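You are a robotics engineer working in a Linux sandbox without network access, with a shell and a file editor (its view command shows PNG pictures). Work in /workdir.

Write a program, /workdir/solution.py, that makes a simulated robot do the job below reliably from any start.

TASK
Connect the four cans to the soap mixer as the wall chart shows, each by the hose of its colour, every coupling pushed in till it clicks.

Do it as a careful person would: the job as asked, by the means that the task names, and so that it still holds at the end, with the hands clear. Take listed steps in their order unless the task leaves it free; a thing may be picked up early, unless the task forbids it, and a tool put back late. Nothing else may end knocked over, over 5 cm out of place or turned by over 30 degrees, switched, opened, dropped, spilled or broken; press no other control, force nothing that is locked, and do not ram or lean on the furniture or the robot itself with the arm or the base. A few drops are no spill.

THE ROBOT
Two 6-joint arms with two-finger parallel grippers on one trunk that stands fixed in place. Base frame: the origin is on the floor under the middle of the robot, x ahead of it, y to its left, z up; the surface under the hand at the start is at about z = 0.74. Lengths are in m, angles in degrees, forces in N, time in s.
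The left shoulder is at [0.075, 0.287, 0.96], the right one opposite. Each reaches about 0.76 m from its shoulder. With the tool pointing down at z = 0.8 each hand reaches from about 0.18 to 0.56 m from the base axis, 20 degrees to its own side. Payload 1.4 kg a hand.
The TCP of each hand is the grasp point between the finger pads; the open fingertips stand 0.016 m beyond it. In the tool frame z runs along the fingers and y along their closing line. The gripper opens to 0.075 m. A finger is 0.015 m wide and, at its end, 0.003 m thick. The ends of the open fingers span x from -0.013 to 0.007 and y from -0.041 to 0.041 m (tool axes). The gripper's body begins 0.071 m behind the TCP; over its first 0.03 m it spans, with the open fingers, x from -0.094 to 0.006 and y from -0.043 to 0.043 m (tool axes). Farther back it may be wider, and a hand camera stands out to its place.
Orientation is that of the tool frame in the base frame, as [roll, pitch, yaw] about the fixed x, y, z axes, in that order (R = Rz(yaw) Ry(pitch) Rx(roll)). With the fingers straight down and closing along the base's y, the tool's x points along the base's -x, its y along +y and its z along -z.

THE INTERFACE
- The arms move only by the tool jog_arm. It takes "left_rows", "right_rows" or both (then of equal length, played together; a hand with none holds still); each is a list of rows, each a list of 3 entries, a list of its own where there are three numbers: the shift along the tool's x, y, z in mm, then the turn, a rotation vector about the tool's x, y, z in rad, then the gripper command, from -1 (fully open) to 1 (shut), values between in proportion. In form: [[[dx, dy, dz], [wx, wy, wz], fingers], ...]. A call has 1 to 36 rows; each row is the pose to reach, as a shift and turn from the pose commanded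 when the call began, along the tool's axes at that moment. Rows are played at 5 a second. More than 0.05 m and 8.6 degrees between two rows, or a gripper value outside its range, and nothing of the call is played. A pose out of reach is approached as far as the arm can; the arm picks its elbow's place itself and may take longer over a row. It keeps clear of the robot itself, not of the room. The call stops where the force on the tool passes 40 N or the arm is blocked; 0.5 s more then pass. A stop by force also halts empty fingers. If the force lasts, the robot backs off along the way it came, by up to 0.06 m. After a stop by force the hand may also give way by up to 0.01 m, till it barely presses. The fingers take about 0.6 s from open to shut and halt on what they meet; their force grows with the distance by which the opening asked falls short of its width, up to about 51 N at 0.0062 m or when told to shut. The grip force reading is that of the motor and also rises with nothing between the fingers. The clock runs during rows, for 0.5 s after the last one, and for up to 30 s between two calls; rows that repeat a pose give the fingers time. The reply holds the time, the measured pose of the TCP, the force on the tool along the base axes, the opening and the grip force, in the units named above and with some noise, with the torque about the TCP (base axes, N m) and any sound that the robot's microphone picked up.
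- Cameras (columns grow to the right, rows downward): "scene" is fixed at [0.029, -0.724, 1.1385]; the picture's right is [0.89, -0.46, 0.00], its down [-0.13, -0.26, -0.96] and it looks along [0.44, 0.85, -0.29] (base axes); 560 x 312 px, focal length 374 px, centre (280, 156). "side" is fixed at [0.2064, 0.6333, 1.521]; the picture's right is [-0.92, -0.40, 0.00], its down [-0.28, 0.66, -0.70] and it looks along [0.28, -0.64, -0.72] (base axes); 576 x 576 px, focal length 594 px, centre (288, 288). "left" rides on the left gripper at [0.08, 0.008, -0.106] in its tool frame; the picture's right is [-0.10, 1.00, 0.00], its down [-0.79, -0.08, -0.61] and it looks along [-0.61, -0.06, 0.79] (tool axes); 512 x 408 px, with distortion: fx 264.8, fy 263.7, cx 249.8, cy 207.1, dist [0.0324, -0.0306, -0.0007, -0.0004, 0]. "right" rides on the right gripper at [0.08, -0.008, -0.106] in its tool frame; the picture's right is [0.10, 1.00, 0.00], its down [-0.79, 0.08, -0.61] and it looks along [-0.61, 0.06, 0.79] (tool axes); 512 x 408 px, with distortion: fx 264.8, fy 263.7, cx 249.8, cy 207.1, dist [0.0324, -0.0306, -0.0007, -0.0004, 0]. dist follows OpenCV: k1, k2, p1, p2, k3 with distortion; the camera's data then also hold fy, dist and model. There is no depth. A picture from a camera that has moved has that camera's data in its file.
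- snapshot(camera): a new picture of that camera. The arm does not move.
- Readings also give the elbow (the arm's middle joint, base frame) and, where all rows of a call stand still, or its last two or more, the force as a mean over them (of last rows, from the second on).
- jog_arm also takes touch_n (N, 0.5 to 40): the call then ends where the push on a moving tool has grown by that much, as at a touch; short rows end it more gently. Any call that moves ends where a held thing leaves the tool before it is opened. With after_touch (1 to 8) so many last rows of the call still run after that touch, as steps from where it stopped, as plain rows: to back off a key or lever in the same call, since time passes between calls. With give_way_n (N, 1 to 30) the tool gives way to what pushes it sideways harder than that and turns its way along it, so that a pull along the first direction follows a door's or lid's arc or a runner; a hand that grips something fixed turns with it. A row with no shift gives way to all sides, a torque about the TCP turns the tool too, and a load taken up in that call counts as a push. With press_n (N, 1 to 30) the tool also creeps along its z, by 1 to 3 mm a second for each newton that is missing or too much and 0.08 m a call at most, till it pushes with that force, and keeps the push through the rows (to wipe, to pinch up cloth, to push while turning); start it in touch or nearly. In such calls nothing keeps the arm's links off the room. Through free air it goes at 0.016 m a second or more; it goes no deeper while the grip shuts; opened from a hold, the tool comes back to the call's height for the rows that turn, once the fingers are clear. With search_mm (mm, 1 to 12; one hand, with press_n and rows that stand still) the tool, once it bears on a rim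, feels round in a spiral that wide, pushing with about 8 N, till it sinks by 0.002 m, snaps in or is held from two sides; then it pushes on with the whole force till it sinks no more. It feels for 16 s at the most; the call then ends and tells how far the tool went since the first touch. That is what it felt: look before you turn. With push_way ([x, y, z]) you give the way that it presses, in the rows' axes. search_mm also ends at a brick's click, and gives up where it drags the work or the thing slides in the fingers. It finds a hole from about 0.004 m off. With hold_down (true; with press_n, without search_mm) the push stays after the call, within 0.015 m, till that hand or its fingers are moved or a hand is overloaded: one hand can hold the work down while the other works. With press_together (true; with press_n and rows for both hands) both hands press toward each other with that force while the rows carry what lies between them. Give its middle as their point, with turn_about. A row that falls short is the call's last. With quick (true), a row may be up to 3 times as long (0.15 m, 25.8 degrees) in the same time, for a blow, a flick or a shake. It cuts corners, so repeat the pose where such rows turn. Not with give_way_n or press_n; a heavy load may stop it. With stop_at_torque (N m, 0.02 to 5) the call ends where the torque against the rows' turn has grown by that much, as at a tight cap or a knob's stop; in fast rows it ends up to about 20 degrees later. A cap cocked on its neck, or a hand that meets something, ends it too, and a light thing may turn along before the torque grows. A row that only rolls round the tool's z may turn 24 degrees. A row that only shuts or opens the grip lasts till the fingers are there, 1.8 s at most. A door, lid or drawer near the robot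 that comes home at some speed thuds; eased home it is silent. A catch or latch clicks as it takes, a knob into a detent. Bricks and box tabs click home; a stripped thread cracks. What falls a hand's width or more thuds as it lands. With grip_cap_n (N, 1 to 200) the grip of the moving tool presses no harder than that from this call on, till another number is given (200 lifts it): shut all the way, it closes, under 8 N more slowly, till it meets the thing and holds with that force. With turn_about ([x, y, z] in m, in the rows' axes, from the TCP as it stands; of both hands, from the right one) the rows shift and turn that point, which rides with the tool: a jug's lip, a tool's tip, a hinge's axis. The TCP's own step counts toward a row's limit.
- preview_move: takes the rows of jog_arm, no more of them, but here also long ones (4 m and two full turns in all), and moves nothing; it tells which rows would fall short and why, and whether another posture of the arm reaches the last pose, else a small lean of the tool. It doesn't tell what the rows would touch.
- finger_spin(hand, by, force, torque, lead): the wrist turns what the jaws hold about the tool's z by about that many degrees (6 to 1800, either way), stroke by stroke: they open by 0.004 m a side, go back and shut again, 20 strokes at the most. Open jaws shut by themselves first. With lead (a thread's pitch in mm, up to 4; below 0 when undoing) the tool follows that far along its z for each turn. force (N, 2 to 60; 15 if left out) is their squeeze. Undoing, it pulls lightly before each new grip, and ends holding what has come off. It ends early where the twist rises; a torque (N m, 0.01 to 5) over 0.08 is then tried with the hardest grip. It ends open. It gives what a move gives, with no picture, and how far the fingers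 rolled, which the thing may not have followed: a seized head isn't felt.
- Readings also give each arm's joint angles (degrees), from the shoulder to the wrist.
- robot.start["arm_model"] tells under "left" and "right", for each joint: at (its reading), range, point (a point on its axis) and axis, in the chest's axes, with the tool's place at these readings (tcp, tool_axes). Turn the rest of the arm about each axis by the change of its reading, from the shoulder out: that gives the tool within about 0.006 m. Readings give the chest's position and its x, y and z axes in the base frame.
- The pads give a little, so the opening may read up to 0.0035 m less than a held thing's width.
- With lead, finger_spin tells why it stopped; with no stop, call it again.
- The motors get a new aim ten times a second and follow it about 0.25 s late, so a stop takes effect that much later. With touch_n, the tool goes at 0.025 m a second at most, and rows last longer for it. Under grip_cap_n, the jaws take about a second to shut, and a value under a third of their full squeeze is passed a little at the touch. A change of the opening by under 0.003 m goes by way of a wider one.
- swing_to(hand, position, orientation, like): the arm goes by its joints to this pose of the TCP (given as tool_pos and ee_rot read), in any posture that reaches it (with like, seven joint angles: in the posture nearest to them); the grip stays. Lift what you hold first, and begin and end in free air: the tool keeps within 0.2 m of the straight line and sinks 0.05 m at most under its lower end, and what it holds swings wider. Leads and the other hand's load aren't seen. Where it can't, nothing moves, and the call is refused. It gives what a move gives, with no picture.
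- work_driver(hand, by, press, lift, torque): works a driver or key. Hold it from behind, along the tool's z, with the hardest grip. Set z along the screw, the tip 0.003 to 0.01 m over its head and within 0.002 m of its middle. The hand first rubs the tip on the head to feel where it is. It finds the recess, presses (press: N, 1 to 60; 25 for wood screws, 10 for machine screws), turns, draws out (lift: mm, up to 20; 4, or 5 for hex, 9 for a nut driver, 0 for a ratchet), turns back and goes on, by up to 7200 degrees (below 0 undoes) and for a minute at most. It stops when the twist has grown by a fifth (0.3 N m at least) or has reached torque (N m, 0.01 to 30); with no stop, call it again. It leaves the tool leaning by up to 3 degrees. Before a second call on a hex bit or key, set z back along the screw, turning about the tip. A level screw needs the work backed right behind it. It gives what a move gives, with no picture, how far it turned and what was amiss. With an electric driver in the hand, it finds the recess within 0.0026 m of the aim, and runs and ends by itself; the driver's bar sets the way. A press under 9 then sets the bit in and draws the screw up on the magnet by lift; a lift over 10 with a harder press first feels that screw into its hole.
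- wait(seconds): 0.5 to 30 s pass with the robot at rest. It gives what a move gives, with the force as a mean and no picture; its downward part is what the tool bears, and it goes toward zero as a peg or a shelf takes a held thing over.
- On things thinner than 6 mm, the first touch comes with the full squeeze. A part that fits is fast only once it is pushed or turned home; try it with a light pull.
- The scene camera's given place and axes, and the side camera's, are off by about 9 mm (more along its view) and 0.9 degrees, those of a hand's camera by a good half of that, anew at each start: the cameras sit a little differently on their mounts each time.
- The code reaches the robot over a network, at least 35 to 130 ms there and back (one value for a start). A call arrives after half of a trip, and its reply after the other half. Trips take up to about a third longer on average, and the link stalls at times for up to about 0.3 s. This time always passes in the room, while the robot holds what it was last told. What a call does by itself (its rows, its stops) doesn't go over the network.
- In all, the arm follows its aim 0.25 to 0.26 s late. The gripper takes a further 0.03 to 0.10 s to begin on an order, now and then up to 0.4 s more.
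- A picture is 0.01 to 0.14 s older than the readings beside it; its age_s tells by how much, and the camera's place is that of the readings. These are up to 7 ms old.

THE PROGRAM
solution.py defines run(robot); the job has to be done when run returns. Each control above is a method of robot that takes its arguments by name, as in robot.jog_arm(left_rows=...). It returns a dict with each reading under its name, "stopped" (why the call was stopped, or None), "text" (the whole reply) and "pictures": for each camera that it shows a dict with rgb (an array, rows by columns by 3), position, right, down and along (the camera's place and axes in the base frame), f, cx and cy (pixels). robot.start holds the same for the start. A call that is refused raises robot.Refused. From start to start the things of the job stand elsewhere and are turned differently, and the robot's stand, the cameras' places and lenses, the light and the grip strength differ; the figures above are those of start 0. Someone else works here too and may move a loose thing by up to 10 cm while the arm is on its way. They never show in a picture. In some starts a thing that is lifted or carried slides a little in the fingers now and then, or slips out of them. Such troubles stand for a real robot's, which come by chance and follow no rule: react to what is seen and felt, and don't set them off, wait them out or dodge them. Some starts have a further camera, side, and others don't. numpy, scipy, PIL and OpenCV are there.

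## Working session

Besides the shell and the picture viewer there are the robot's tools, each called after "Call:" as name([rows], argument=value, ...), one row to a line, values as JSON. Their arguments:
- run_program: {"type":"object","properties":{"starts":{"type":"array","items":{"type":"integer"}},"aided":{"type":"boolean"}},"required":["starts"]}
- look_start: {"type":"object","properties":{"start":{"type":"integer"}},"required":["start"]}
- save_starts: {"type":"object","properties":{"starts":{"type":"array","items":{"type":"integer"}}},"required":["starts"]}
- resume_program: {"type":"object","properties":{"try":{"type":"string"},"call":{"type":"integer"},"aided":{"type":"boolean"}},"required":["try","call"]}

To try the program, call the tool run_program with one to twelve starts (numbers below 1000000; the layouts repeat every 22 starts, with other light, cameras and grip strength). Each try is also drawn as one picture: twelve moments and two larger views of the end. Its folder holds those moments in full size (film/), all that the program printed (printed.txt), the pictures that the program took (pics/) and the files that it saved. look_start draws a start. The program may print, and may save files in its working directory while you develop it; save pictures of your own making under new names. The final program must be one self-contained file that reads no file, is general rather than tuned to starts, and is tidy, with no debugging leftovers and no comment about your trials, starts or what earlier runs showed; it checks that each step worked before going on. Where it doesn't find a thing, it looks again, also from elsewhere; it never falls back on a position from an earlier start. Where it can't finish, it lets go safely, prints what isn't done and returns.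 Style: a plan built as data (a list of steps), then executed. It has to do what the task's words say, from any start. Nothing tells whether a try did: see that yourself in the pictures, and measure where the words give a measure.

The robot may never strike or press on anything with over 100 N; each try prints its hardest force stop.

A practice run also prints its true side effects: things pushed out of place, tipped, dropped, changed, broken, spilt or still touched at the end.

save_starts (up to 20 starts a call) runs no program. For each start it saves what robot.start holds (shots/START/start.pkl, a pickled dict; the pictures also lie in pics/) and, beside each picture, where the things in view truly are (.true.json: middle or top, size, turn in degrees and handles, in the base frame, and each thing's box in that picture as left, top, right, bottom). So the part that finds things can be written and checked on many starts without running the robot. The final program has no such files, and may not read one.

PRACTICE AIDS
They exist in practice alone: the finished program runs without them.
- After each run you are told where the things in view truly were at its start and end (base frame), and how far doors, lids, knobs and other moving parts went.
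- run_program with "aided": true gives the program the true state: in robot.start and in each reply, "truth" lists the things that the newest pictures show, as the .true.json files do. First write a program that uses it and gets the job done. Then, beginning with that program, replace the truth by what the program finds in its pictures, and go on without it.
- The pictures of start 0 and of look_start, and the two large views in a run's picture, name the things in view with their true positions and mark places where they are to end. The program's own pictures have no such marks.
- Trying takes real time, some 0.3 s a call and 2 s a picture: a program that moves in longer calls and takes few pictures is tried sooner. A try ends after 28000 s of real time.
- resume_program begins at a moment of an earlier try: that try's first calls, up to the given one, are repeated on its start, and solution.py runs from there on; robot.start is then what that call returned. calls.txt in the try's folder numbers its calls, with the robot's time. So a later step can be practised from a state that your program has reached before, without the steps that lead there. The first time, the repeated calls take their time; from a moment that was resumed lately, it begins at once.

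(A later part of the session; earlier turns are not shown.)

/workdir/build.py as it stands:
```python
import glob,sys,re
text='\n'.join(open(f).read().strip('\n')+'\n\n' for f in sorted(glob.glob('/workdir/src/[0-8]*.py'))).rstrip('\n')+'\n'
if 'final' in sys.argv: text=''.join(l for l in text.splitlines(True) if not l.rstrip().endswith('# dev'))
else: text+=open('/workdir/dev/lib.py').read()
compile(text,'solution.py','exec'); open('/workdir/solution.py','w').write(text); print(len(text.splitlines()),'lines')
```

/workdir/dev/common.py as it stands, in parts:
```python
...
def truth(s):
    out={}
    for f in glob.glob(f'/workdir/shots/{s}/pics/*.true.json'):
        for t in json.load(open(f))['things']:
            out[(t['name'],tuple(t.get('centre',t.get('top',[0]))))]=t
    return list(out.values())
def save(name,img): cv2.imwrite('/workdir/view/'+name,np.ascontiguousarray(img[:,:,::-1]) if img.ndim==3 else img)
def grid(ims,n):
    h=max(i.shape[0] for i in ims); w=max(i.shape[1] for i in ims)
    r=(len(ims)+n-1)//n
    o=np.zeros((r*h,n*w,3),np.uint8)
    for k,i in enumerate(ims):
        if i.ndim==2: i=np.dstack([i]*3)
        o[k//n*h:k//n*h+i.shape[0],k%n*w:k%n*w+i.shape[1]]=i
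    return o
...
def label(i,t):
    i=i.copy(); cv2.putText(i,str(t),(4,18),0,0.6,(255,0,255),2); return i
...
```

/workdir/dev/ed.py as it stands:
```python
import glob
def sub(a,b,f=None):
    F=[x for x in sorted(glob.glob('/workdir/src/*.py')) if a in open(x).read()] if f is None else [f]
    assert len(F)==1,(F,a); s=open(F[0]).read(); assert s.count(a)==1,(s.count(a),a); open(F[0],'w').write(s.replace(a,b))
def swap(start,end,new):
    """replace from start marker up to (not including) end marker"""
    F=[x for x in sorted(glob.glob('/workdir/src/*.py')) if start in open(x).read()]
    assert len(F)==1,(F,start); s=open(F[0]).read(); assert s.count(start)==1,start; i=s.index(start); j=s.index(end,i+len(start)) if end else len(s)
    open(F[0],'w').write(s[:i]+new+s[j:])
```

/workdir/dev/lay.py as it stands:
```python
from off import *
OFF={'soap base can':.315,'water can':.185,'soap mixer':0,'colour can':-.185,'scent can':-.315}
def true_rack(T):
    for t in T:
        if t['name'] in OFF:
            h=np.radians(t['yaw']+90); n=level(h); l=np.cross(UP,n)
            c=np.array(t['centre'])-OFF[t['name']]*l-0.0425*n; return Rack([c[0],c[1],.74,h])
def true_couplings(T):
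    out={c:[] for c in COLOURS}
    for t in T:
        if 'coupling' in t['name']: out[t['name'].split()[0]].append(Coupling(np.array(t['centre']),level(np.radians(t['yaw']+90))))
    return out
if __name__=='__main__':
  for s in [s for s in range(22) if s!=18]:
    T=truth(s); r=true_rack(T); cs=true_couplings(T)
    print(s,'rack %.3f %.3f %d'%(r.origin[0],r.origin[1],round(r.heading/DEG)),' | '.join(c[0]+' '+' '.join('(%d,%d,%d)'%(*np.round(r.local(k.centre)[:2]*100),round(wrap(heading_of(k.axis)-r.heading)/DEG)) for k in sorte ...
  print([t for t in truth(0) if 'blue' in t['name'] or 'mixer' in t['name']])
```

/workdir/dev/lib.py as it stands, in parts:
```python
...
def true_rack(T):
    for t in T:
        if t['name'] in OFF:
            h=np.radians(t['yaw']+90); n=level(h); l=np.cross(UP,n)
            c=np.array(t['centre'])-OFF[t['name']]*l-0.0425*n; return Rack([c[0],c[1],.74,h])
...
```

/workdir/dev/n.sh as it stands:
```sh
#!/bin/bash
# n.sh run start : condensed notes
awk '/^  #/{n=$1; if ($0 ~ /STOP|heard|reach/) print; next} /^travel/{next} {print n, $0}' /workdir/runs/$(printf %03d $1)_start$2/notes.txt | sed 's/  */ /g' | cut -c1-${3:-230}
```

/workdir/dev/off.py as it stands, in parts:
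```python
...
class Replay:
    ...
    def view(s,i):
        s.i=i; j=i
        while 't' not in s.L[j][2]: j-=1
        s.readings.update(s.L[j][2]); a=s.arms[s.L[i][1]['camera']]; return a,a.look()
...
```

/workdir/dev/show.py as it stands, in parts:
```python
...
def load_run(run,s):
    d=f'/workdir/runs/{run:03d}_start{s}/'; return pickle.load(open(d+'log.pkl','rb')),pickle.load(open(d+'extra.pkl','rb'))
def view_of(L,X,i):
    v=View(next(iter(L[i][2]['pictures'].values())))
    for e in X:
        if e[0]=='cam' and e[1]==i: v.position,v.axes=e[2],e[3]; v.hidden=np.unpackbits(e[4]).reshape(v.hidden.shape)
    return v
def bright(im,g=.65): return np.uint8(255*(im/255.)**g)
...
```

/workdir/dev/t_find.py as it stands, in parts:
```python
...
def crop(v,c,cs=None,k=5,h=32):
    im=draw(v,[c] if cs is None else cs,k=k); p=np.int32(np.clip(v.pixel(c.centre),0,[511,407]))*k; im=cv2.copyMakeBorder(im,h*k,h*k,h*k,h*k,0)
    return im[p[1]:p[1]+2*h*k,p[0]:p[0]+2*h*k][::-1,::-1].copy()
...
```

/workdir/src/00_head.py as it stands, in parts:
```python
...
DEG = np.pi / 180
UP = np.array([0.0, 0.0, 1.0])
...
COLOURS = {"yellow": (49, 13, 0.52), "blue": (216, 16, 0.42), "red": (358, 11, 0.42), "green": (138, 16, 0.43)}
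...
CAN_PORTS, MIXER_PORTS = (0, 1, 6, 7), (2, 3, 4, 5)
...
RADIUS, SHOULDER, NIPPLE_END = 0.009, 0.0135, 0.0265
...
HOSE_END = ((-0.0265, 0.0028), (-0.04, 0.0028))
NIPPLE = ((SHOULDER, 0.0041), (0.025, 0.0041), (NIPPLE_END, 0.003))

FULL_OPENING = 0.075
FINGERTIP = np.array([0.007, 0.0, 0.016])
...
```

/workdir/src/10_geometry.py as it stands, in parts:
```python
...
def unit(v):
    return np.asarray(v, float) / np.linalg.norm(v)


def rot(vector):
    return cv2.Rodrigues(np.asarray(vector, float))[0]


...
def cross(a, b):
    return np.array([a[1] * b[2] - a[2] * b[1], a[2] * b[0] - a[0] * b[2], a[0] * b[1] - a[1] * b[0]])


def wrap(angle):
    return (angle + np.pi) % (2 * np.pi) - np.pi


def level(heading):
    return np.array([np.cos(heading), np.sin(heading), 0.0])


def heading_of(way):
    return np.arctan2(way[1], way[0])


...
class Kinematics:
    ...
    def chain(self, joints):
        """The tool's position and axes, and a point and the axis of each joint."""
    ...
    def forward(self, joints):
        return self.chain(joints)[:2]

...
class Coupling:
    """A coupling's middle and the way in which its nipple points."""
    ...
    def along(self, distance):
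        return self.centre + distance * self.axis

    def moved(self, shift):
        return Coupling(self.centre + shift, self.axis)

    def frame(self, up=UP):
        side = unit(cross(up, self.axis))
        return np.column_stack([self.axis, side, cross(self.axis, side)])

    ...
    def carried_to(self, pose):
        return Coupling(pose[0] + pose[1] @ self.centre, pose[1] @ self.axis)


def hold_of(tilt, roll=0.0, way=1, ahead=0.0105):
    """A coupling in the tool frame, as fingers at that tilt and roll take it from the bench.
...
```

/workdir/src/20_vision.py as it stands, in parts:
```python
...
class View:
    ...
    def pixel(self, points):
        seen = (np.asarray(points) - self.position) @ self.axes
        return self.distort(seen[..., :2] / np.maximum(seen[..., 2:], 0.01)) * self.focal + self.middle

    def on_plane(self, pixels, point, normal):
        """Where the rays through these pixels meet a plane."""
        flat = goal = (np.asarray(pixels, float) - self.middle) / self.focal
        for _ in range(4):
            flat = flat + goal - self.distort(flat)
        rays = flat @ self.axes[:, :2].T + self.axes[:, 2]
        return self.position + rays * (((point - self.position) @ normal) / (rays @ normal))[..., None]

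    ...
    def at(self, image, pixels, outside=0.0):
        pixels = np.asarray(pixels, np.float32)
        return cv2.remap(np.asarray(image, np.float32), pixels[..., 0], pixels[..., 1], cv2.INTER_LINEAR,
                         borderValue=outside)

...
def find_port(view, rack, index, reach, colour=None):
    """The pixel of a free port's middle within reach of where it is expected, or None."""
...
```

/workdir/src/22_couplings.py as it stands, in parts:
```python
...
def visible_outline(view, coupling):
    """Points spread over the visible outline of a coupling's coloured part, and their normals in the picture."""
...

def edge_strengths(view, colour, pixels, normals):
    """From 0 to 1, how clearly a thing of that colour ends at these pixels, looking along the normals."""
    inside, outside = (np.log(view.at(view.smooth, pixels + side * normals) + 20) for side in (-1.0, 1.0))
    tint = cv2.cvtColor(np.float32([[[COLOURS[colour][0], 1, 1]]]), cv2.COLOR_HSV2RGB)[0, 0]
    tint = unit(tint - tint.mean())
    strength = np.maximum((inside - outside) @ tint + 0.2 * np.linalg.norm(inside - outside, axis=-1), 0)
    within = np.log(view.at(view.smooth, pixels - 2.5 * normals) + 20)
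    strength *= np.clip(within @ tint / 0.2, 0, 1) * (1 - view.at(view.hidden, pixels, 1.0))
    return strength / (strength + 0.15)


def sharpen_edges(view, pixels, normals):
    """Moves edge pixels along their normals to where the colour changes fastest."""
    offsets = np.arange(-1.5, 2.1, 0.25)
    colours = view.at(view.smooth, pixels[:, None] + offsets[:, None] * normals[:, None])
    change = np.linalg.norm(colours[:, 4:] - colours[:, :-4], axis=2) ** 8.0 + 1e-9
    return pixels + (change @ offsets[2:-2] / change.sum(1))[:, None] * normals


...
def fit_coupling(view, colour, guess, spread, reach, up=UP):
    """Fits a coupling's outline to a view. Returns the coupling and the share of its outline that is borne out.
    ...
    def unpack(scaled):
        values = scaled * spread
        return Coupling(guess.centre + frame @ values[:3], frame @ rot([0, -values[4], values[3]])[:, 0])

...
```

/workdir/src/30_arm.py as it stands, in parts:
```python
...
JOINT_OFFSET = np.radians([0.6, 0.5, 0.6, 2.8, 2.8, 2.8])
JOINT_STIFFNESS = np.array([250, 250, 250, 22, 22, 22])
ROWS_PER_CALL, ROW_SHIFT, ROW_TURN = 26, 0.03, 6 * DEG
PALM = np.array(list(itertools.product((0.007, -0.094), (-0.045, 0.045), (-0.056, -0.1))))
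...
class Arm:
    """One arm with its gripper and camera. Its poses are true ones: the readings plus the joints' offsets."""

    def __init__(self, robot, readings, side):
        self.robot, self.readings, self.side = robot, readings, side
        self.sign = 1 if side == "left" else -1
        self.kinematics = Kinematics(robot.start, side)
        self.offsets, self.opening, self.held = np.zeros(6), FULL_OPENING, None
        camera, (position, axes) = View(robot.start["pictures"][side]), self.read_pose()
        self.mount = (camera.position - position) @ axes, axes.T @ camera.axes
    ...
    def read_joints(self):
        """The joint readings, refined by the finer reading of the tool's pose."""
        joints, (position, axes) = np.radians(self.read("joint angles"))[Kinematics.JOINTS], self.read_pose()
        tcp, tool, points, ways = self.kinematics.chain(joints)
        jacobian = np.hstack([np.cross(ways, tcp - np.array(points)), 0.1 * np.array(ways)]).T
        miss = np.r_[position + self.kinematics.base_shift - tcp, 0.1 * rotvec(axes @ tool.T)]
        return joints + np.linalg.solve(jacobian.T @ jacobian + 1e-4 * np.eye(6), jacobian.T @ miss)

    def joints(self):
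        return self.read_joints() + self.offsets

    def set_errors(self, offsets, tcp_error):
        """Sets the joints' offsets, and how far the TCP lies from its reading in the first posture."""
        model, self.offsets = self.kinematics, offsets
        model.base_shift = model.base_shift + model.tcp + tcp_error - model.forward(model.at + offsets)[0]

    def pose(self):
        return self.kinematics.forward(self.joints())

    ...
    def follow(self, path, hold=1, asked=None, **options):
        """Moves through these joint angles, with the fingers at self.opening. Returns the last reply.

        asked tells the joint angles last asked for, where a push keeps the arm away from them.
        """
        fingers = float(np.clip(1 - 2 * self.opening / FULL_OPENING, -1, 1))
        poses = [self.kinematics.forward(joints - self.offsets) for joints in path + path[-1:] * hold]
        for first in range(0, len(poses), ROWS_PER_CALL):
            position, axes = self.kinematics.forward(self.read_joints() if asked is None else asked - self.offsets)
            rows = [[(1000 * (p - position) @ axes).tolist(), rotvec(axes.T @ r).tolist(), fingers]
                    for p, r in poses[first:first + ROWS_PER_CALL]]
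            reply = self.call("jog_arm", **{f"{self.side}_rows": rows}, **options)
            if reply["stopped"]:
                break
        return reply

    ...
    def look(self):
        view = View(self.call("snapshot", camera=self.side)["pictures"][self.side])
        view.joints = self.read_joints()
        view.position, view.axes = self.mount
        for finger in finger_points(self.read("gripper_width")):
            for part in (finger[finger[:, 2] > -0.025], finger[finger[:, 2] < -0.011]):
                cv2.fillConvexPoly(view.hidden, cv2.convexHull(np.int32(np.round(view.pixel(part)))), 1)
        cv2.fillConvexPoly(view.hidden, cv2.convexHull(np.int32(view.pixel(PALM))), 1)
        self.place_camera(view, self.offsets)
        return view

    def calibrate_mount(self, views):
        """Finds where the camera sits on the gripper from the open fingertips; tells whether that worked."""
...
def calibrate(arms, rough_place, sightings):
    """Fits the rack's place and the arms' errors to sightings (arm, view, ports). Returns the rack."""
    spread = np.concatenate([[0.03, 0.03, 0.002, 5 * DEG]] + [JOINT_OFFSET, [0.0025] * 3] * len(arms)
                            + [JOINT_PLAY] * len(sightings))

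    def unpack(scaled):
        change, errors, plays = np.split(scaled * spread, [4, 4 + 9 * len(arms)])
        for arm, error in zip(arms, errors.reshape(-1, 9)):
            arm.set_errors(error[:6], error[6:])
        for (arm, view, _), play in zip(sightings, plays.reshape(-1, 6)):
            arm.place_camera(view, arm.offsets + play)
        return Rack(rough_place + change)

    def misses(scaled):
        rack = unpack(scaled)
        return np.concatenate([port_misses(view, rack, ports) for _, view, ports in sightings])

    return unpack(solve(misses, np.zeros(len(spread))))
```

```bash
cd /workdir && grep -hE "meas" runs/010_start0/notes.txt | sed 's/  */ /g' | head -60; sed -n 1,60p dev/t_ba6.py | cut -c1-260
```

```text
touch meas [1.2 4.4 5.4] true [-0. 5. 5.] 4 [-2.5 0.3 0.9] 
 sweep meas [ 0.8 13.4 5.1] true [-0. 13. 4.] 2 [-4.9 -1.6 0.8] 
 sweep meas [ 0.9 -5.3 4.2] true [ 1. -3. 3.] 2 [-0.3 1.5 -0.3] 
 sweep meas [ 0.9 14. 4.2] true [-0. 14. 3.] 2 [-4.4 -0.9 1.2] 
 sweep meas [ 1. -6. 2.8] true [ 1. -3. 2.] 2 [-1.2 1.5 1.9] 
 sweep meas [ 0.9 13.6 2.4] true [-0. 13. 1.] 2 [-6.6 -1.7 1.2] 
 sweep meas [ 2.4 -3.3 1.8] true [ 2. -1. 1.] 2 [0.6 2.5 0.2] 
 sweep meas [2. 4.4 2. ] true [2. 2. 1.] 2 [-3.2 -3.8 -0.4] 
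 push 3 meas [ 3.2 -0.6 1.9] true [ 3. 1. -0.] 2 [ 0. 1.2 -3.4] 
 push 6 meas [ 3.9 -0.4 2.1] true [ 3. 1. -1.] 1 [-1.5 -0.7 -0.6] 
touch meas [ 1.9 -2.6 3.7] true [-0. -4. 3.] 3 [-0.8 0.3 0.2] 
 sweep meas [2. 4.5 3.3] true [1. 2. 3.] 2 [-8.1 -2.2 0.8] 
 sweep meas [ 1.3 -12. 2.3] true [ -0. -12. 2.] 2 [-2.7 1.7 1.9] 
 sweep meas [3.1 4.4 2.1] true [2. 1. 1.] 2 [-5.5 -1.1 0.6] 
 sweep meas [ 3.1 -4.7 0.9] true [ 2. -3. 1.] 2 [-4.4 3.3 1.2] 
 sweep meas [3.7 1.5 1.3] true [ 3. -2. -0.] 2 [-2. -2.6 -1.1] 
 push 4 meas [ 5.9 -1.8 1. ] true [ 5. -2. -1.] 1 [-8.3 0.7 2.4] 
 push 4 meas [ 7.9 -1.9 1.1] true [ 7. -2. -1.] 1 [-7. 1.3 3.1] 
touch meas [1.8 0.3 5.3] true [-0. 1. 5.] 3 [-5.2 0.8 -0.6] 
 sweep meas [1.1 6.9 5.1] true [-0. 5. 4.] 1 [-8.2 -2.6 0.9] 
 sweep meas [ 1.3 -8.7 4.6] true [ 1. -7. 3.] 1 [ 1.4 1.9 -0.8] 
 sweep meas [ 0.9 10.2 4. ] true [-0. 9. 3.] 2 [-6.9 -1.7 1.1] 
 sweep meas [ 1.2 -9.6 2.8] true [ 1. -8. 2.] 1 [-5.9 1.5 2.7] 
 sweep meas [0.7 9.5 2. ] true [-0. 8. 1.] 1 [-5. -1.6 2.4] 
 sweep meas [ 2.1 -5.5 1.9] true [ 1. -3. 2.] 2 [-2.2 2.6 -0.5] 
 sweep meas [2.1 2.8 1.8] true [2. 0. 0.] 1 [-8. -4.4 1.9] 
 push 3 meas [ 2.9 -2.4 1.2] true [ 2. -1. 0.] 1 [-4.6 0.5 -2.5] 
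 push 6 meas [ 3.8 -2.3 2. ] true [ 2. -1. 0.] 1 [-7.4 0.9 -2.4] 
touch meas [1.8 0.7 4.2] true [-0. 0. 4.] 3 [-6.2 -0.1 -1.2] 
 sweep meas [1.7 6. 4.3] true [1. 3. 3.] 1 [-7.4 -3.4 -1.1] 
 sweep meas [ 1.8 -4.4 4.2] true [ 1. -4. 3.] 1 [-1.1 2. -2.3] 
 sweep meas [1.8 6.4 4.2] true [1. 3. 4.] 1 [-9.9 -2.5 1.5] 
 sweep meas [ 1.6 -3.6 2.9] true [ 1. -3. 3.] 1 [-4.2 1.6 1.2] 
 sweep meas [1.6 8.5 2.1] true [1. 5. 1.] 1 [-6.5 -2.7 -0.3] 
 sweep meas [ 2.5 -2.7 1.9] true [ 2. -2. 1.] 1 [ 1.1 3.5 -1. ] 
 sweep meas [2.7 5.1 1.8] true [2. 2. 1.] 1 [-5.6 -2.5 -0.2] 
 push 5 meas [3.4 0.9 1.5] true [2. 0. 1.] 0 [-7.9 0.9 -1.4] 
 push 8 meas [4.4 1.5 2.2] true [3. 0. 1.] 0 [-6.5 -1.2 -4.3] 
touch meas [1.5 0.7 7.7] true [1. 1. 8.] 2 [-4. -1.4 -0.9] 
 sweep meas [1.2 8.1 7.6] true [1. 8. 7.] 0 [-6.6 -1.9 -1.6] 
 sweep meas [ 1.1 -7.2 6.8] true [ 1. -5. 6.] 0 [-3.8 0.7 -1.2] 
 sweep meas [1.1 7.8 7.7] true [1. 7. 7.] 0 [-5.2 -2.5 0.6] 
 sweep meas [ 1.2 -8.7 6.6] true [ 1. -6. 6.] 0 [ 0. 2.3 -0.6] 
 sweep meas [1.2 9.2 5.7] true [1. 9. 5.] 0 [-9.3 -3. 1.2] 
 sweep meas [ 1.1 -5.7 4.2] true [ 1. -3. 4.] 0 [-4.6 2. 0.3] 
 sweep meas [1.2 7.7 4. ] true [1. 7. 3.] 0 [-7.6 -0.6 1.5] 
 sweep meas [ 1.3 -6.2 2.9] true [ 1. -3. 3.] 0 [-3.5 1.4 2.7] 
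 sweep meas [1.3 8.7 2.6] true [1. 8. 2.] 0 [-6.2 -1.5 1.7] 
 sweep meas [ 1.8 -3.8 2.2] true [ 1. -1. 2.] 0 [-0.3 2.7 -0.6] 
 sweep meas [1.9 3.4 2.1] true [2. 2. 1.] 0 [-6.7 -3.7 0. ] 
 push 4 meas [ 2.4 -1.6 1.6] true [2. 1. 1.] -1 [-3.4 1. -4.9] 
 push 7 meas [ 3.6 -1.4 2.3] true [3. 0. 1.] -1 [-6.7 0. -0.6] 
 push 10 meas [ 5.3 -1.5 3. ] true [4. 0. 1.] -1 [-11. -0.3 -1.6] 
 push 10 meas [ 6.7 -1.6 3.1] true [5. 0. 1.] -1 [-9.5 0.8 -2.3] 
 push 13 meas [ 9.1 -2. 4.1] true [7. 0. 1.] -1 [-12.8 0.4 -4.1] 
 push 13 meas [10.8 -1.5 3.7] true [9. 0. 0.] -2 [-15.7 -0.7 -3.1] 
 push 13 meas [11.3 -1.9 3.6] true [9. 0. 0.] -2 [-12.7 -0.3 -2.1] 
 push 16 meas [12. -1.6 4.1] true [9. 0. 0.] -2 [-7.7 -0.2 -5.4] 
 push 19 meas [12.7 -1.5 4.7] true [10. 0. 0.] -2 [-14.9 0. -4.6] 
pull 0 meas [ 7.1 -2. 0.6] true [7. 0. 0.] -2 [-12.6 0. 7.3] 
from show import *
from multiprocessing import Pool
def things(o):
    t=o.get('truth') or []; return t['things'] if isinstance(t,dict) else t
def gather(run,s):
    L,X=load_run(run,s); r=Replay(L); rack=true_rack(things(L[0][2])); cols=dict(zip(CAN_PORTS,COLOURS)); D={}
    for h in ('left','right'):
        ids=[i for i in range(len(L)) if L[i][0]=='snapshot' and L[i][1]['camera']==h]; obs=[]
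        a=r.arms[h]; a.calibrate_mount([r.view(i)[1] for i in ids[1:3]])
        for i in ids[3:]:
            v=view_of(L,X,i); q=r.view(i)[1].joints; P=[];C=[]
            E=[e for e in X if e[1]==i and e[0]!='cam']
            if any(e[0] in('before','after') for e in E): continue
            for k in range(8):
                px=find_port(v,rack,k,.02,cols.get(k))
                if px is not None: P.append((rack.port(k),px))
            for e in E:
                if e[0]=='located':
                    T=[np.array(t['centre']) for t in things(L[i][2]) if t['name']==e[2]+' coupling']
                    if T: C.append((min(T,key=lambda t:np.linalg.norm(t-e[3])),v.pixel(e[3]),np.linalg.norm(e[3]-v.position)))
            if P or C: obs.append((i,q,P,C))
        D[s,h]=(a.mount,obs)
    return D
G={'none':[1e-6],'tip':[.008]*3,'baseR':[.04]*3,'flex':[.03]*3,'gain':[.015]*6,'links':[.004]*3,'tiltB':[.02]*2}
M=[['none'],['tip'],['baseR'],['flex'],['gain'],['links'],['tiltB']]
def job(kv):
    (s,h),(mount,obs)=kv; obs=obs[::1+len(obs)//22]; st=load(s); a=Arm(Start(st),dict(st),h); v=a.look(); K=a.kinematics; out=[]
    for m in M:
        ex=np.concatenate([G[k] for k in m]); n=len(ex); sp=np.r_[ex,[.003]*3,JOINT_OFFSET,np.tile(JOINT_PLAY,len(obs))]
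        def f(x,dist=False):
            z=x*sp; e=z[n+3:].reshape(-1,6); R=[]; g={k:np.zeros(len(G[k])) for k in G}; j=0; a.set_errors(e[0],z[n:n+3]); dd=[]
            for k in m: g[k]=z[j:j+len(G[k])]; j+=len(G[k])
            for (i,q,P,C),p in zip(obs,e[1:]):
                dq=e[0]+p+g['gain']*(q-K.at)
                if 'flex' in m:
                    t,A,pts,ax=K.chain(q); w=t+A@[-.03,0,-.1]
                    for k in (1,2,3): dq[k]+=g['flex'][k-1]*(cross(w-pts[k],-UP)@ax[k])/.3
                t,A,pts,ax=K.chain(q+dq)
                if 'links' in m: t=t+sum(g['links'][k]*unit(pts[k+2]-pts[k+1]) for k in range(3))
                if 'tiltB' in m: B=rot([*g['tiltB'],0]); t=pts[0]+B@(t-pts[0]); A=B@A
                A=rot(g['baseR'])@A@rot(g['tip'])
                v.position,v.axes=t+A@mount[0],A@mount[1]
                X=np.array([o[0] for o in P+C]); px=np.array([o[1] for o in P+C]); w=np.array([.0005]*len(P)+[.0007]*len(C))
                R.append(((v.pixel(X)-px)/(.3+w*v.scale(X))[:,None]).ravel()); dd+=[c[2]/np.linalg.norm(c[0]-v.position)-1 for c in C]
            return np.array(dd) if dist else np.concatenate(R)
        x=solve(f,np.zeros(len(sp)),4); z=x*sp
        out.append((x@x+(f(x)**2).sum(),z[:n],z[n:n+3],z[n+3:n+9],len(f(x)),f(x,True),z[n+9:].reshape(-1,6).std(0)))
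    return out
if __name__=='__main__':
    D={**gather(7,0),**gather(7,1)}
    R=Pool(2).map(job,list(D.items())); print(M)
    for k,o in zip(D,R): print(k,o[0][4],np.round([c[0] for c in o]),'tcp',o[0][2]*1000,'off',o[0][3]/DEG,'\n dist%',np.round(o[0][5]*100,1),'play',o[0][6]/DEG)
    tot=np.sum([[c[0] for c in o] for o in R],0); print(tot)
    for b in np.argsort(tot)[:2]:
        print(M[b])
        for k,o in zip(D,R): print(k,np.round(o[b][1]*1000,1),np.round(o[b][3]/DEG,1))
```

```bash
cd /workdir/dev && cat t_find.py | cut -c1-220 | head -50; for s in 0 1; do ./n.sh 7 $s | grep -E "in hand" | awk '{print $1,$0}' | cut -c1-100 | head -30 | awk '{printf "%s | ", $1} END{print ""}'; done
```

```text
from lay import *
import sys
class Start:
    def __init__(s,st): s.start=st
    def snapshot(s,camera): return {'pictures':s.start['pictures']}
def draw(v,cs,im=None,k=1,col=(255,0,255)):
    im=up(np.uint8(v.rgb),k) if im is None else im
    for c in cs:
        for part in (BODY,TAPER,NIPPLE): cv2.polylines(im,[np.int32(((outline_in(v,c,part)[0]+.5)*k-.5)*16)],True,col,1,cv2.LINE_AA,4)
    return im
def crop(v,c,cs=None,k=5,h=32):
    im=draw(v,[c] if cs is None else cs,k=k); p=np.int32(np.clip(v.pixel(c.centre),0,[511,407]))*k; im=cv2.copyMakeBorder(im,h*k,h*k,h*k,h*k,0)
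    return im[p[1]:p[1]+2*h*k,p[0]:p[0]+2*h*k][::-1,::-1].copy()
if __name__=='__main__':
    E=[]; bad=[]; n=0; t=time.time()
    for s in range(40):
        st=load(s); T=truth(s); rack=true_rack(T); cs=true_couplings(T)
        if rack is None: continue
        for h in ('left','right'):
            a=Arm(Start(st),dict(st),h); v=a.look()
            for col in COLOURS:
                F=find_couplings(v,col,lambda p:-.4<rack.local(p)[0]<0 and abs(rack.local(p)[1])<.5)
                for f in F:
                    g,q=fit_coupling([v],col,f,[.005,.005,.002,.2,.05])
                    c=min(cs[col],key=lambda c:np.linalg.norm(c.centre-f.centre)); d=np.linalg.norm(c.centre-f.centre); dh=wrap(heading_of(g.axis)-heading_of(c.axis))/DEG
                    if d>.05 or abs(dh)>12: bad.append(label(crop(v,g),'F%d %s %.2f %.2f %d'%(s,col[0],f.score,q,dh)))
                    else: E.append((f.score,q,dh,list(COLOURS).index(col)))
                for c in cs[col]:
                    px=v.pixel(c.centre)
                    if 40<px[0]<470 and 30<px[1]<150 and not any(np.linalg.norm(c.centre-f.centre)<.05 for f in F): bad.append(label(crop(v,c,[]),'M%d %s'%(s,col[0])))
    E=np.array(E); print(len(E),len(bad),time.time()-t)
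    for k in range(4): print(np.percentile(E[E[:,3]==k,:3],[2,10,50,90,98],axis=0).T)
    save('a.png',grid(bad[:24],6))
#52 | #69 | #71 | #73 | #103 | #105 | #107 | #109 | #134 | #154 | #156 | #158 | #160 | #184 | #186 | #188 | #190 | #199 | #201 | #203 | #213 | #215 | #217 | #227 | #229 | #231 | #240 | #242 | #244 | #270 | 
#52 | #54 | #56 | #58 | #82 | #101 | #103 | #105 | #107 | #133 | #152 | #172 | #191 | #193 | #195 | #204 | #206 | #228 | #245 | #247 | #249 | #251 | #261 | #263 | #265 | #274 | #276 | #278 | #288 | #290 | 
```

```bash
cd /workdir/dev && python3 show.py 7 -c -p -n5 0: 52 69 73 103 109 154 184 190 270 1: 52 56 101 107 191 206 245 249 265 278 290
```

```text
(no output)
```

View /workdir/view/a.png

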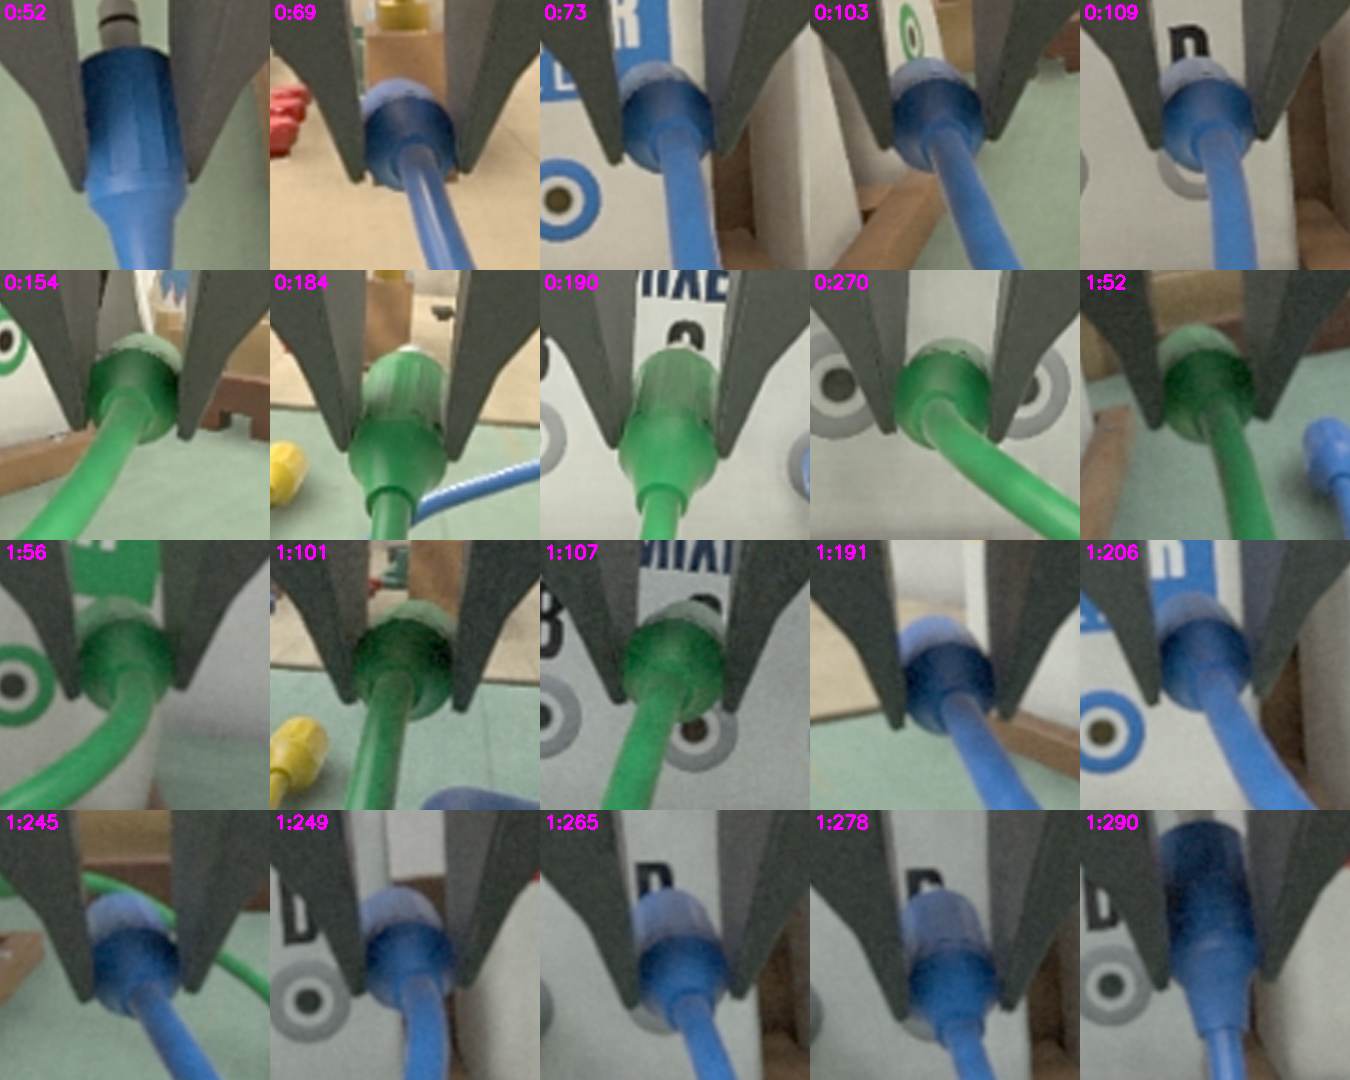

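```bash
cd /workdir/dev && python3 - <<'E'
from common import *
for t in truth(0):
    if 'can' in t['name'] or 'mixer' in t['name'] or 'tray' in t['name'] or 'red' in t['name']: print({k:v for k,v in t.items() if k!='box'})
E
cat lay.py | head -20 | cut -c1-200; grep -n "class Replay" -A14 *.py | head -30 | cut -c1-220
```

```text
{'name': 'red hose', 'centre': [0.321, 0.04, 0.744], 'corners': [[0.312, 0.272, 0.749], [0.331, -0.192, 0.749], [0.331, -0.192, 0.749], [0.312, 0.272, 0.749]], 'top_z': 0.749}
{'name': 'red coupling', 'centre': [0.31, 0.297, 0.749], 'size': [0.018, 0.018, 0.053], 'yaw': 2.0, 'tilt': 90, 'foot_top_z': [0.74, 0.758]}
{'name': 'red coupling', 'centre': [0.333, -0.216, 0.749], 'size': [0.018, 0.018, 0.053], 'yaw': -177.0, 'tilt': 90, 'foot_top_z': [0.74, 0.758]}
{'name': 'colour can', 'centre': [0.587, -0.19, 0.83], 'size': [0.104, 0.085, 0.181], 'yaw': -90.0, 'tilt': 0, 'foot_top_z': [0.74, 0.921]}
{'name': 'water can', 'centre': [0.587, 0.18, 0.83], 'size': [0.104, 0.085, 0.181], 'yaw': -90.0, 'tilt': 0, 'foot_top_z': [0.74, 0.921]}
{'name': 'soap mixer', 'centre': [0.588, -0.005, 0.826], 'size': [0.21, 0.085, 0.172], 'yaw': -90.0, 'tilt': 0, 'foot_top_z': [0.74, 0.912]}
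{'name': 'scent can', 'centre': [0.587, -0.32, 0.83], 'size': [0.104, 0.085, 0.181], 'yaw': -90.0, 'tilt': 0, 'foot_top_z': [0.74, 0.921]}
from off import *
OFF={'soap base can':.315,'water can':.185,'soap mixer':0,'colour can':-.185,'scent can':-.315}
def true_rack(T):
    for t in T:
        if t['name'] in OFF:
            h=np.radians(t['yaw']+90); n=level(h); l=np.cross(UP,n)
            c=np.array(t['centre'])-OFF[t['name']]*l-0.0425*n; return Rack([c[0],c[1],.74,h])
def true_couplings(T):
    out={c:[] for c in COLOURS}
    for t in T:
        if 'coupling' in t['name']: out[t['name'].split()[0]].append(Coupling(np.array(t['centre']),level(np.radians(t['yaw']+90))))
    return out
if __name__=='__main__':
  for s in [s for s in range(22) if s!=18]:
    T=truth(s); r=true_rack(T); cs=true_couplings(T)
    print(s,'rack %.3f %.3f %d'%(r.origin[0],r.origin[1],round(r.heading/DEG)),' | '.join(c[0]+' '+' '.join('(%d,%d,%d)'%(*np.round(r.local(k.centre)[:2]*100),round(wrap(heading_of(k.axis)-r.heading)/
  print([t for t in truth(0) if 'blue' in t['name'] or 'mixer' in t['name']])
off.py:6:class Replay:
off.py-7-    def __init__(s,L): s.L=L; s.start=L[0][2]; s.i=0; s.readings=dict(s.start); s.arms={h:Arm(s,s.readings,h) for h in('left','right')}
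off.py-8-    def snapshot(s,camera): return s.L[s.i][2]
off.py-9-    def view(s,i):
off.py-10-        s.i=i; j=i
off.py-11-        while 't' not in s.L[j][2]: j-=1
off.py-12-        s.readings.update(s.L[j][2]); a=s.arms[s.L[i][1]['camera']]; return a,a.look()
off.py-13-def gridded(v,o,a,b,ra,rb,s=0.0005,g=.02):
off.py-14-    A=np.arange(*ra,s); B=np.arange(*rb,s)
off.py-15-    im=np.uint8(v.sample(v.rgb,o+A[None,:,None]*np.array(a)+B[:,None,None]*np.array(b))).copy()
off.py-16-    for x in np.arange(np.ceil(ra[0]/g),ra[1]/g-1e-6):
off.py-17-        c=int((x*g-ra[0])/s); im[::3,c]=(0,255,255); cv2.putText(im,str(round(x*g*100)),(c,12),0,.4,(255,0,255))
off.py-18-    for x in np.arange(np.ceil(rb[0]/g),rb[1]/g-1e-6):
off.py-19-        c=int((x*g-rb[0])/s); im[c,::3]=(0,255,255); cv2.putText(im,str(round(x*g*100)),(0,c),0,.4,(255,0,255))
off.py-20-    return im
```

```bash
cd /workdir/dev && cp -r ../src src_007 && python3 - <<'E'
from ed import *
sub("JOINT_STIFFNESS = np.array([250, 250, 250, 22, 22, 22])\n","""JOINT_STIFFNESS = np.array([250, 250, 250, 22, 22, 22])  # N m per rad
JOINT_SAG = np.array([0, 0.022, 0, 0.093, 0, 0])  # rad per m of the hand's lever
""")
swap("    def joints(self):","    def set_errors",'''    def sag(self, joints):
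        """How far the joints give under the hand's weight."""
        position, axes, points, ways = self.kinematics.chain(joints)
        return JOINT_SAG * (np.cross(ways, position + axes @ [-0.03, 0, -0.1] - np.array(points)) @ -UP)

    def joints(self):
        joints = self.read_joints() + self.offsets
        return joints + self.sag(joints + self.sag(joints))

    def as_read(self, joints):
        return joints - self.sag(joints) - self.offsets

''')
sub("Its poses are true ones: the readings plus the joints' offsets.","Its poses are true ones: the readings plus the joints' errors.")
sub("poses = [self.kinematics.forward(joints - self.offsets) for joints in path + path[-1:] * hold]","poses = [self.kinematics.forward(self.as_read(joints)) for joints in path + path[-1:] * hold]")
sub("self.read_joints() if asked is None else asked - self.offsets)","self.read_joints() if asked is None else self.as_read(asked))")
sub("        view.joints = self.read_joints()\n","        view.joints = self.joints() - self.offsets\n")
sub("[JOINT_OFFSET, [0.0025] * 3]","[JOINT_OFFSET, [0.004] * 3]")
sub("return pixels + (change @ offsets[2:-2] / change.sum(1))[:, None] * normals","return pixels + (change @ offsets[2:-2] / change.sum(1) - EDGE_BLOOM)[:, None] * normals")
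sub("NIPPLE = ((SHOULDER, 0.0041), (0.025, 0.0041), (NIPPLE_END, 0.003))\n","NIPPLE = ((SHOULDER, 0.0041), (0.025, 0.0041), (NIPPLE_END, 0.003))\nEDGE_BLOOM = 0.25  # pixels by which a coloured outline looks too wide\n")
E
cat > t_re.py <<'E'
# re-calibrate a run with the current model and redo the coupling fits against truth
from show import *
from multiprocessing import Pool
def things(o):
    t=o.get('truth') or []; return t['things'] if isinstance(t,dict) else t
def tnear(T,col,c):
    C=[t for t in T if t['name']==col+' coupling']
    if not C: return None
    t=min(C,key=lambda t:np.linalg.norm(t['centre']-c.centre)); d=level(np.radians(t['yaw']+90)); d*=np.sign(d@c.axis)
    return Coupling(np.array(t['centre']),unit(d+UP*np.tan((t['tilt']-90)*DEG)))
def recal(run,s):
    L,X=load_run(run,s); r=Replay(L); rack=true_rack(things(L[0][2])) or true_rack(truth(s%22)); cols=dict(zip(CAN_PORTS,COLOURS)); S=[]
    first=min(e[1] for e in X if e[0]!='cam')
    for h in ('left','right'):
        ids=[i for i in range(first-6) if L[i][0]=='snapshot' and L[i][1]['camera']==h][1:7]
        a=r.arms[h]; a.calibrate_mount([r.view(i)[1] for i in ids[:2]])
        for i in ids:
            v=view_of(L,X,i); P={k:find_port(v,rack,k,.08 if i in ids[:2] and k in cols else .02,cols.get(k)) for k in (CAN_PORTS if i in ids[:2] else range(8))}; P={k:p for k,p in P.items() if p is not None}
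            if P: S.append((a,r.view(i)[1],P))
    R=calibrate(list(r.arms.values()),np.r_[rack.origin,rack.heading],S)
    return L,X,r,rack,R
def one(a):
    L,X,r,rack,R=recal(*a); out=['%s rack err %s'%(a,(R.origin-rack.origin)*1000)]
    for e in X:
        if e[0]=='located':
            arm,v=r.view(e[1]); c=Coupling(e[3],e[4]); t=tnear(things(L[e[1]][2]),e[2],c)
            v0=view_of(L,X,e[1]); g=Coupling(v.on_plane(v0.pixel(c.centre),.749*UP,UP),level(heading_of(c.axis)))
            f,q=fit_coupling(v,e[2],g,(.006,.006,.006,.2,.15),.004)
            out.append('%d %s %s old %s new %s pitch %.0f/%.0f q %.2f'%(e[1],arm.side[0],e[2][0],np.round((c.centre-t.centre)*1000),np.round((f.centre-t.centre)*1000),f.axis[2]/DEG,t.axis[2]/DEG,q))
    return '\n'.join(out)
if __name__=='__main__': print('\n'.join(Pool(2).map(one,[(7,0),(7,1)])))
E
head -5 off.py; cd .. && python3 build.py final && cd dev && python3 t_re.py
```

```text
from common import *
import time
for f in sorted(glob.glob('/workdir/src/[0-8]*.py')): exec(compile(open(f).read(),f,'exec'))
def note(*a): pass
def check(*a): pass
1245 lines
(7, 0) rack err [-1.0553  4.7726 -1.7873]
39 l b old [-1.  4.  1.] new [-1.  6. -3.] pitch -3/0 q 0.98
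59 l b old [-1.  3.  3.] new [-1.  4.  1.] pitch -3/0 q 0.98
89 l b old [-1.  4.  5.] new [-2.  3.  0.] pitch 1/0 q 1.00
123 r g old [-3.  8.  1.] new [-3.  7. -1.] pitch 2/0 q 0.99
141 r g old [-2.  8. -0.] new [-1.  6. -4.] pitch 4/0 q 0.96
172 r g old [-2.  4.  2.] new [-3.  6. -2.] pitch 2/0 q 0.92
260 r g old [ 2.  5. -4.] new [ 2.  5. -7.] pitch 4/0 q 0.92
289 l y old [-1.  6. -0.] new [-1.  7. -3.] pitch 4/0 q 0.99
306 l y old [-2.  4. -1.] new [-1.  5. -4.] pitch 6/0 q 0.97
324 l y old [-1.  5. -1.] new [ 0.  6. -4.] pitch 4/0 q 0.94
363 r y old [-4.  8.  4.] new [-3.  7.  0.] pitch -0/0 q 0.96
383 r r old [-3.  7.  4.] new [-2.  6.  2.] pitch -4/0 q 1.00
401 r r old [-4.  7.  3.] new [-2.  6.  1.] pitch -3/0 q 1.00
430 r r old [-4.  6.  4.] new [-6.  6.  1.] pitch 0/0 q 0.95
(7, 1) rack err [ 1.1968  0.7794 -1.2975]
42 l g old [ 0. -0.  3.] new [ 0. -1. -2.] pitch -2/0 q 0.94
71 l g old [-0.  2. -2.] new [ 1.  3. -4.] pitch -1/0 q 0.83
91 r g old [1. 5. 3.] new [-0.  4. -1.] pitch 3/1 q 0.75
122 l b old [-0. -0.  1.] new [ 1.  1. -3.] pitch -3/0 q 0.98
141 l b old [-1.  0.  4.] new [0. 2. 1.] pitch -6/0 q 0.99
159 l b old [-1. -1.  5.] new [1. 1. 1.] pitch -2/7 q 1.00
179 l b old [-1.  0.  2.] new [ 0.  2. -2.] pitch -0/3 q 1.00
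217 l b old [-0.  1.  7.] new [-1. -0.  2.] pitch 1/0 q 0.88
235 l b old [-1.  1. 10.] new [-2. -1.  5.] pitch -4/0 q 0.98
323 l b old [ 1. -1.  2.] new [ 2. -1. -2.] pitch 12/15 q 0.97
341 l b old [1. 0. 3.] new [ 3. -0. -2.] pitch 9/17 q 1.00
363 l b old [-1.  2.  4.] new [-1. -0. -1.] pitch 9/12 q 0.97
384 l b old [-1.  0.  4.] new [-1. -2. -0.] pitch 17/13 q 0.99
402 l b old [-1. -0.  4.] new [-1. -2. -0.] pitch 14/13 q 0.99
419 l b old [-2. -1.  4.] new [-2. -2. -1.] pitch 14/13 q 1.00
437 l b old [-2. -1.  3.] new [-2. -3. -2.] pitch 14/13 q 1.00
455 l b old [-2. -1.  3.] new [-2. -2. -1.] pitch 14/13 q 0.99
477 l y old [-2.  2.  1.] new [ 0.  4. -3.] pitch 4/0 q 0.91
518 l y old [-2.  1.  4.] new [-2. -1.  1.] pitch -3/0 q 1.00
554 l r old [-1.  3. 12.] new [-1.  2.  8.] pitch -3/0 q 0.97
602 r r old [ 1. 11.  3.] new [0. 8. 0.] pitch 2/0 q 0.92
```

```bash
cd /workdir/dev && python3 - <<'E'
from ed import *
swap("def edge_strengths(","def sharpen_edges",'''def tint_of(colour):
    """The direction in which that colour departs from grey."""
    pure = cv2.cvtColor(np.float32([[[COLOURS[colour][0], 1, 1]]]), cv2.COLOR_HSV2RGB)[0, 0]
    return unit(pure - pure.mean())


def edge_strengths(view, colour, pixels, normals):
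    """From 0 to 1, how clearly a thing of that colour ends at these pixels, looking along the normals."""
    within, inside, outside = (np.log(view.at(view.smooth, pixels + side * normals) + 20) for side in (-2.5, -1, 1))
    strength = np.maximum((inside - outside) @ tint_of(colour) + 0.2 * np.linalg.norm(inside - outside, axis=-1), 0)
    strength *= np.clip(within @ tint_of(colour) / 0.2, 0, 1) * (1 - view.at(view.hidden, pixels, 1.0))
    return strength / (strength + 0.15)


''')
sub("""    def frame(self, up=UP):""","""    def turned(self, pitch, heading=0.0, up=UP):
        return Coupling(self.centre, self.frame(up) @ rot([0, -pitch, heading])[:, 0])

    def frame(self, up=UP):""")
sub("return Coupling(guess.centre + frame @ values[:3], frame @ rot([0, -values[4], values[3]])[:, 0])","return guess.moved(frame @ values[:3]).turned(values[4], values[3], up)")
open('/workdir/src/22_couplings.py','a').write('''
def fit_held(view, colour, held, pose):
    """How a coupling sits in the fingers, and how well that fits (1 at best), from a view before a grey face."""
    tinted = np.clip(np.log(view.smooth + 20) @ tint_of(colour) / 0.2 - 0.2, 0, 1)
    shifts = np.array(list(itertools.product([0], np.arange(-2, 2.1, 0.4), np.arange(-8, 8.1, 0.25)))) / 1000
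    fits = []
    for pitch, heading in itertools.product(np.arange(-10, 41, 2) * DEG, np.arange(-8, 9, 2) * DEG):
        turned = held.turned(pitch, heading, -UP)
        points, normals = visible_outline(view, turned.carried_to(pose))
        pixels = view.pixel(points + (shifts @ held.frame(-UP).T @ pose[1].T)[:, None])
        edges = sum(view.at(tinted, pixels - reach * normals) - view.at(tinted, pixels + reach * normals) for reach in (1, 2.5))
        scores = edges.mean(1) / 4 + edge_strengths(view, colour, pixels, normals).mean(1) / 2
        scores -= 0.1 * np.hypot(pitch, 2 * heading) + 4 * np.linalg.norm(shifts, axis=1)
        fits.append((turned.moved(held.frame(-UP) @ shifts[scores.argmax()]), scores.max()))
    return max(fits, key=lambda fit: fit[1])
''')
E
cat > t_held.py <<'E'
from t_re import *
def held(a):
    L,X,r,rack,R=recal(*a[:2]); out=[]; ims=[]
    for i in a[2]:
        e=[e for e in X if e[1]==i and e[0]=='in hand'][0]
        arm,v=r.view(i); pose=arm.pose(); h0=hold_of(45*DEG); t0=time.time(); h,q=fit_held(v,e[2],h0,pose); t0=time.time()-t0; c=h.carried_to(pose); t=tnear(things(L[i][2]),e[2],c)
        out.append('%d %s shift %s dp %.0f | pitch err %.0f hd err %.0f tip err %s q %.2f %.1fs'%(i,e[2][0],np.round((h.centre-h0.centre)@h0.frame(-UP)*1000,1),(h.axis@h0.frame(-UP))[2]/DEG,(c.axis[2]-t.axis[2])/DEG,wrap(heading_of(c.axis)-heading_of(t.axis))/DEG,np.round((c.along(.0265)-t.along(.0265))*1000),q,t0))
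        v.rgb=np.float32(bright(v.rgb)); ims.append(label(crop(v,c,k=3,h=38),i))
    return out,ims
if __name__=='__main__':
    R=Pool(2).map(held,[(7,0,[71,73,105,107,109,156,158,160,186,190,213,240,270]),(7,1,[54,56,58,103,105,107,193,195,206,247,249,251,265,278,290])])
    print('\n'.join(sum([r[0] for r in R],[]))); save('a.png',grid(sum([r[1] for r in R],[]),7))
E
python3 t_held.py
```

```text
71 b shift [-0.  -1.2 -3. ] dp -8 | pitch err -9 hd err -5 tip err [-4.  1. -7.] q 0.51 2.4s
73 b shift [-0.  -0.8 -3.2] dp -10 | pitch err -10 hd err -2 tip err [-4.  3. -7.] q 0.51 2.2s
105 b shift [-0.  -0.8 -5.7] dp -10 | pitch err -11 hd err -2 tip err [-6.  2. -5.] q 0.53 2.4s
107 b shift [-0.  -0.8 -6. ] dp -10 | pitch err -11 hd err -2 tip err [-5.  4. -6.] q 0.55 3.0s
109 b shift [-0.  -0.8 -6. ] dp -10 | pitch err -11 hd err -2 tip err [-4.  3. -6.] q 0.52 2.5s
156 g shift [ 0.   0.8 -2.5] dp -8 | pitch err -7 hd err 0 tip err [-3.  6. -4.] q 0.45 2.6s
158 g shift [ 0.   0.8 -2.5] dp -8 | pitch err -8 hd err 1 tip err [-4.  6. -5.] q 0.44 2.6s
160 g shift [ 0.   0.8 -2.5] dp -8 | pitch err -8 hd err 1 tip err [-3.  7. -5.] q 0.37 2.6s
186 g shift [ 0.   0.4 -3.8] dp 21 | pitch err 0 hd err 5 tip err [-3.  8. -0.] q 0.48 2.7s
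190 g shift [ 0.   0.4 -3.8] dp 21 | pitch err 1 hd err 4 tip err [-3.  8. -0.] q 0.50 2.6s
213 g shift [ 0.  2. -8.] dp -0 | pitch err 53 hd err -7 tip err [19.  8. 35.] q 0.30 2.6s
240 g shift [ 0.   1.6 -8. ] dp 0 | pitch err 58 hd err -12 tip err [35.  6. 38.] q 0.29 2.6s
270 g shift [-0.   1.2 -1.7] dp -6 | pitch err -6 hd err 4 tip err [-2.  9. -5.] q 0.46 2.5s
54 g shift [-0.  -1.2 -4.5] dp -8 | pitch err -8 hd err -3 tip err [-4. -4. -5.] q 0.36 2.5s
56 g shift [-0.  -1.2 -4.2] dp -10 | pitch err -10 hd err -5 tip err [-4. -5. -4.] q 0.34 2.6s
58 g shift [ 0.  -0.4 -2.5] dp -0 | pitch err -0 hd err -1 tip err [-2. -0.  3.] q 0.37 2.6s
103 g shift [ 0.   1.6 -2.3] dp -2 | pitch err -3 hd err -1 tip err [ 2.  4. -3.] q 0.50 2.6s
105 g shift [ 0.   1.6 -2.3] dp -2 | pitch err -4 hd err 1 tip err [ 3.  3. -4.] q 0.45 2.2s
107 g shift [ 0.   1.6 -2.7] dp -2 | pitch err -3 hd err -2 tip err [ 4.  1. -4.] q 0.49 1.9s
193 b shift [ 0.  -0.8 -1.2] dp -2 | pitch err -6 hd err -1 tip err [-3.  0. -5.] q 0.44 2.4s
195 b shift [-0.  -1.2 -3.2] dp -10 | pitch err -14 hd err -2 tip err [ -4.   0. -10.] q 0.41 2.4s
206 b shift [-0.  -1.2 -3.2] dp -10 | pitch err -13 hd err -1 tip err [ -3.  -1. -10.] q 0.41 2.5s
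247 b shift [-0.  -0.  -1.7] dp 6 | pitch err 1 hd err -7 tip err [-6. -3.  1.] q 0.47 2.6s
249 b shift [ 0.   0.4 -1.2] dp 4 | pitch err -2 hd err -10 tip err [-6. -4.  0.] q 0.46 2.4s
251 b shift [ 0.   0.8 -1.2] dp 6 | pitch err 0 hd err -11 tip err [-5. -4.  1.] q 0.42 2.0s
265 b shift [0.  0.4 0. ] dp 12 | pitch err 0 hd err -17 tip err [-4. -6.  1.] q 0.42 2.5s
278 b shift [-0.   0.4  1.2] dp 18 | pitch err -0 hd err -25 tip err [-2. -9.  1.] q 0.44 2.7s
290 b shift [-0.  -0.   6.3] dp 37 | pitch err -10 hd err -50 tip err [ 10. -11.  -4.] q 0.39 2.6s
```

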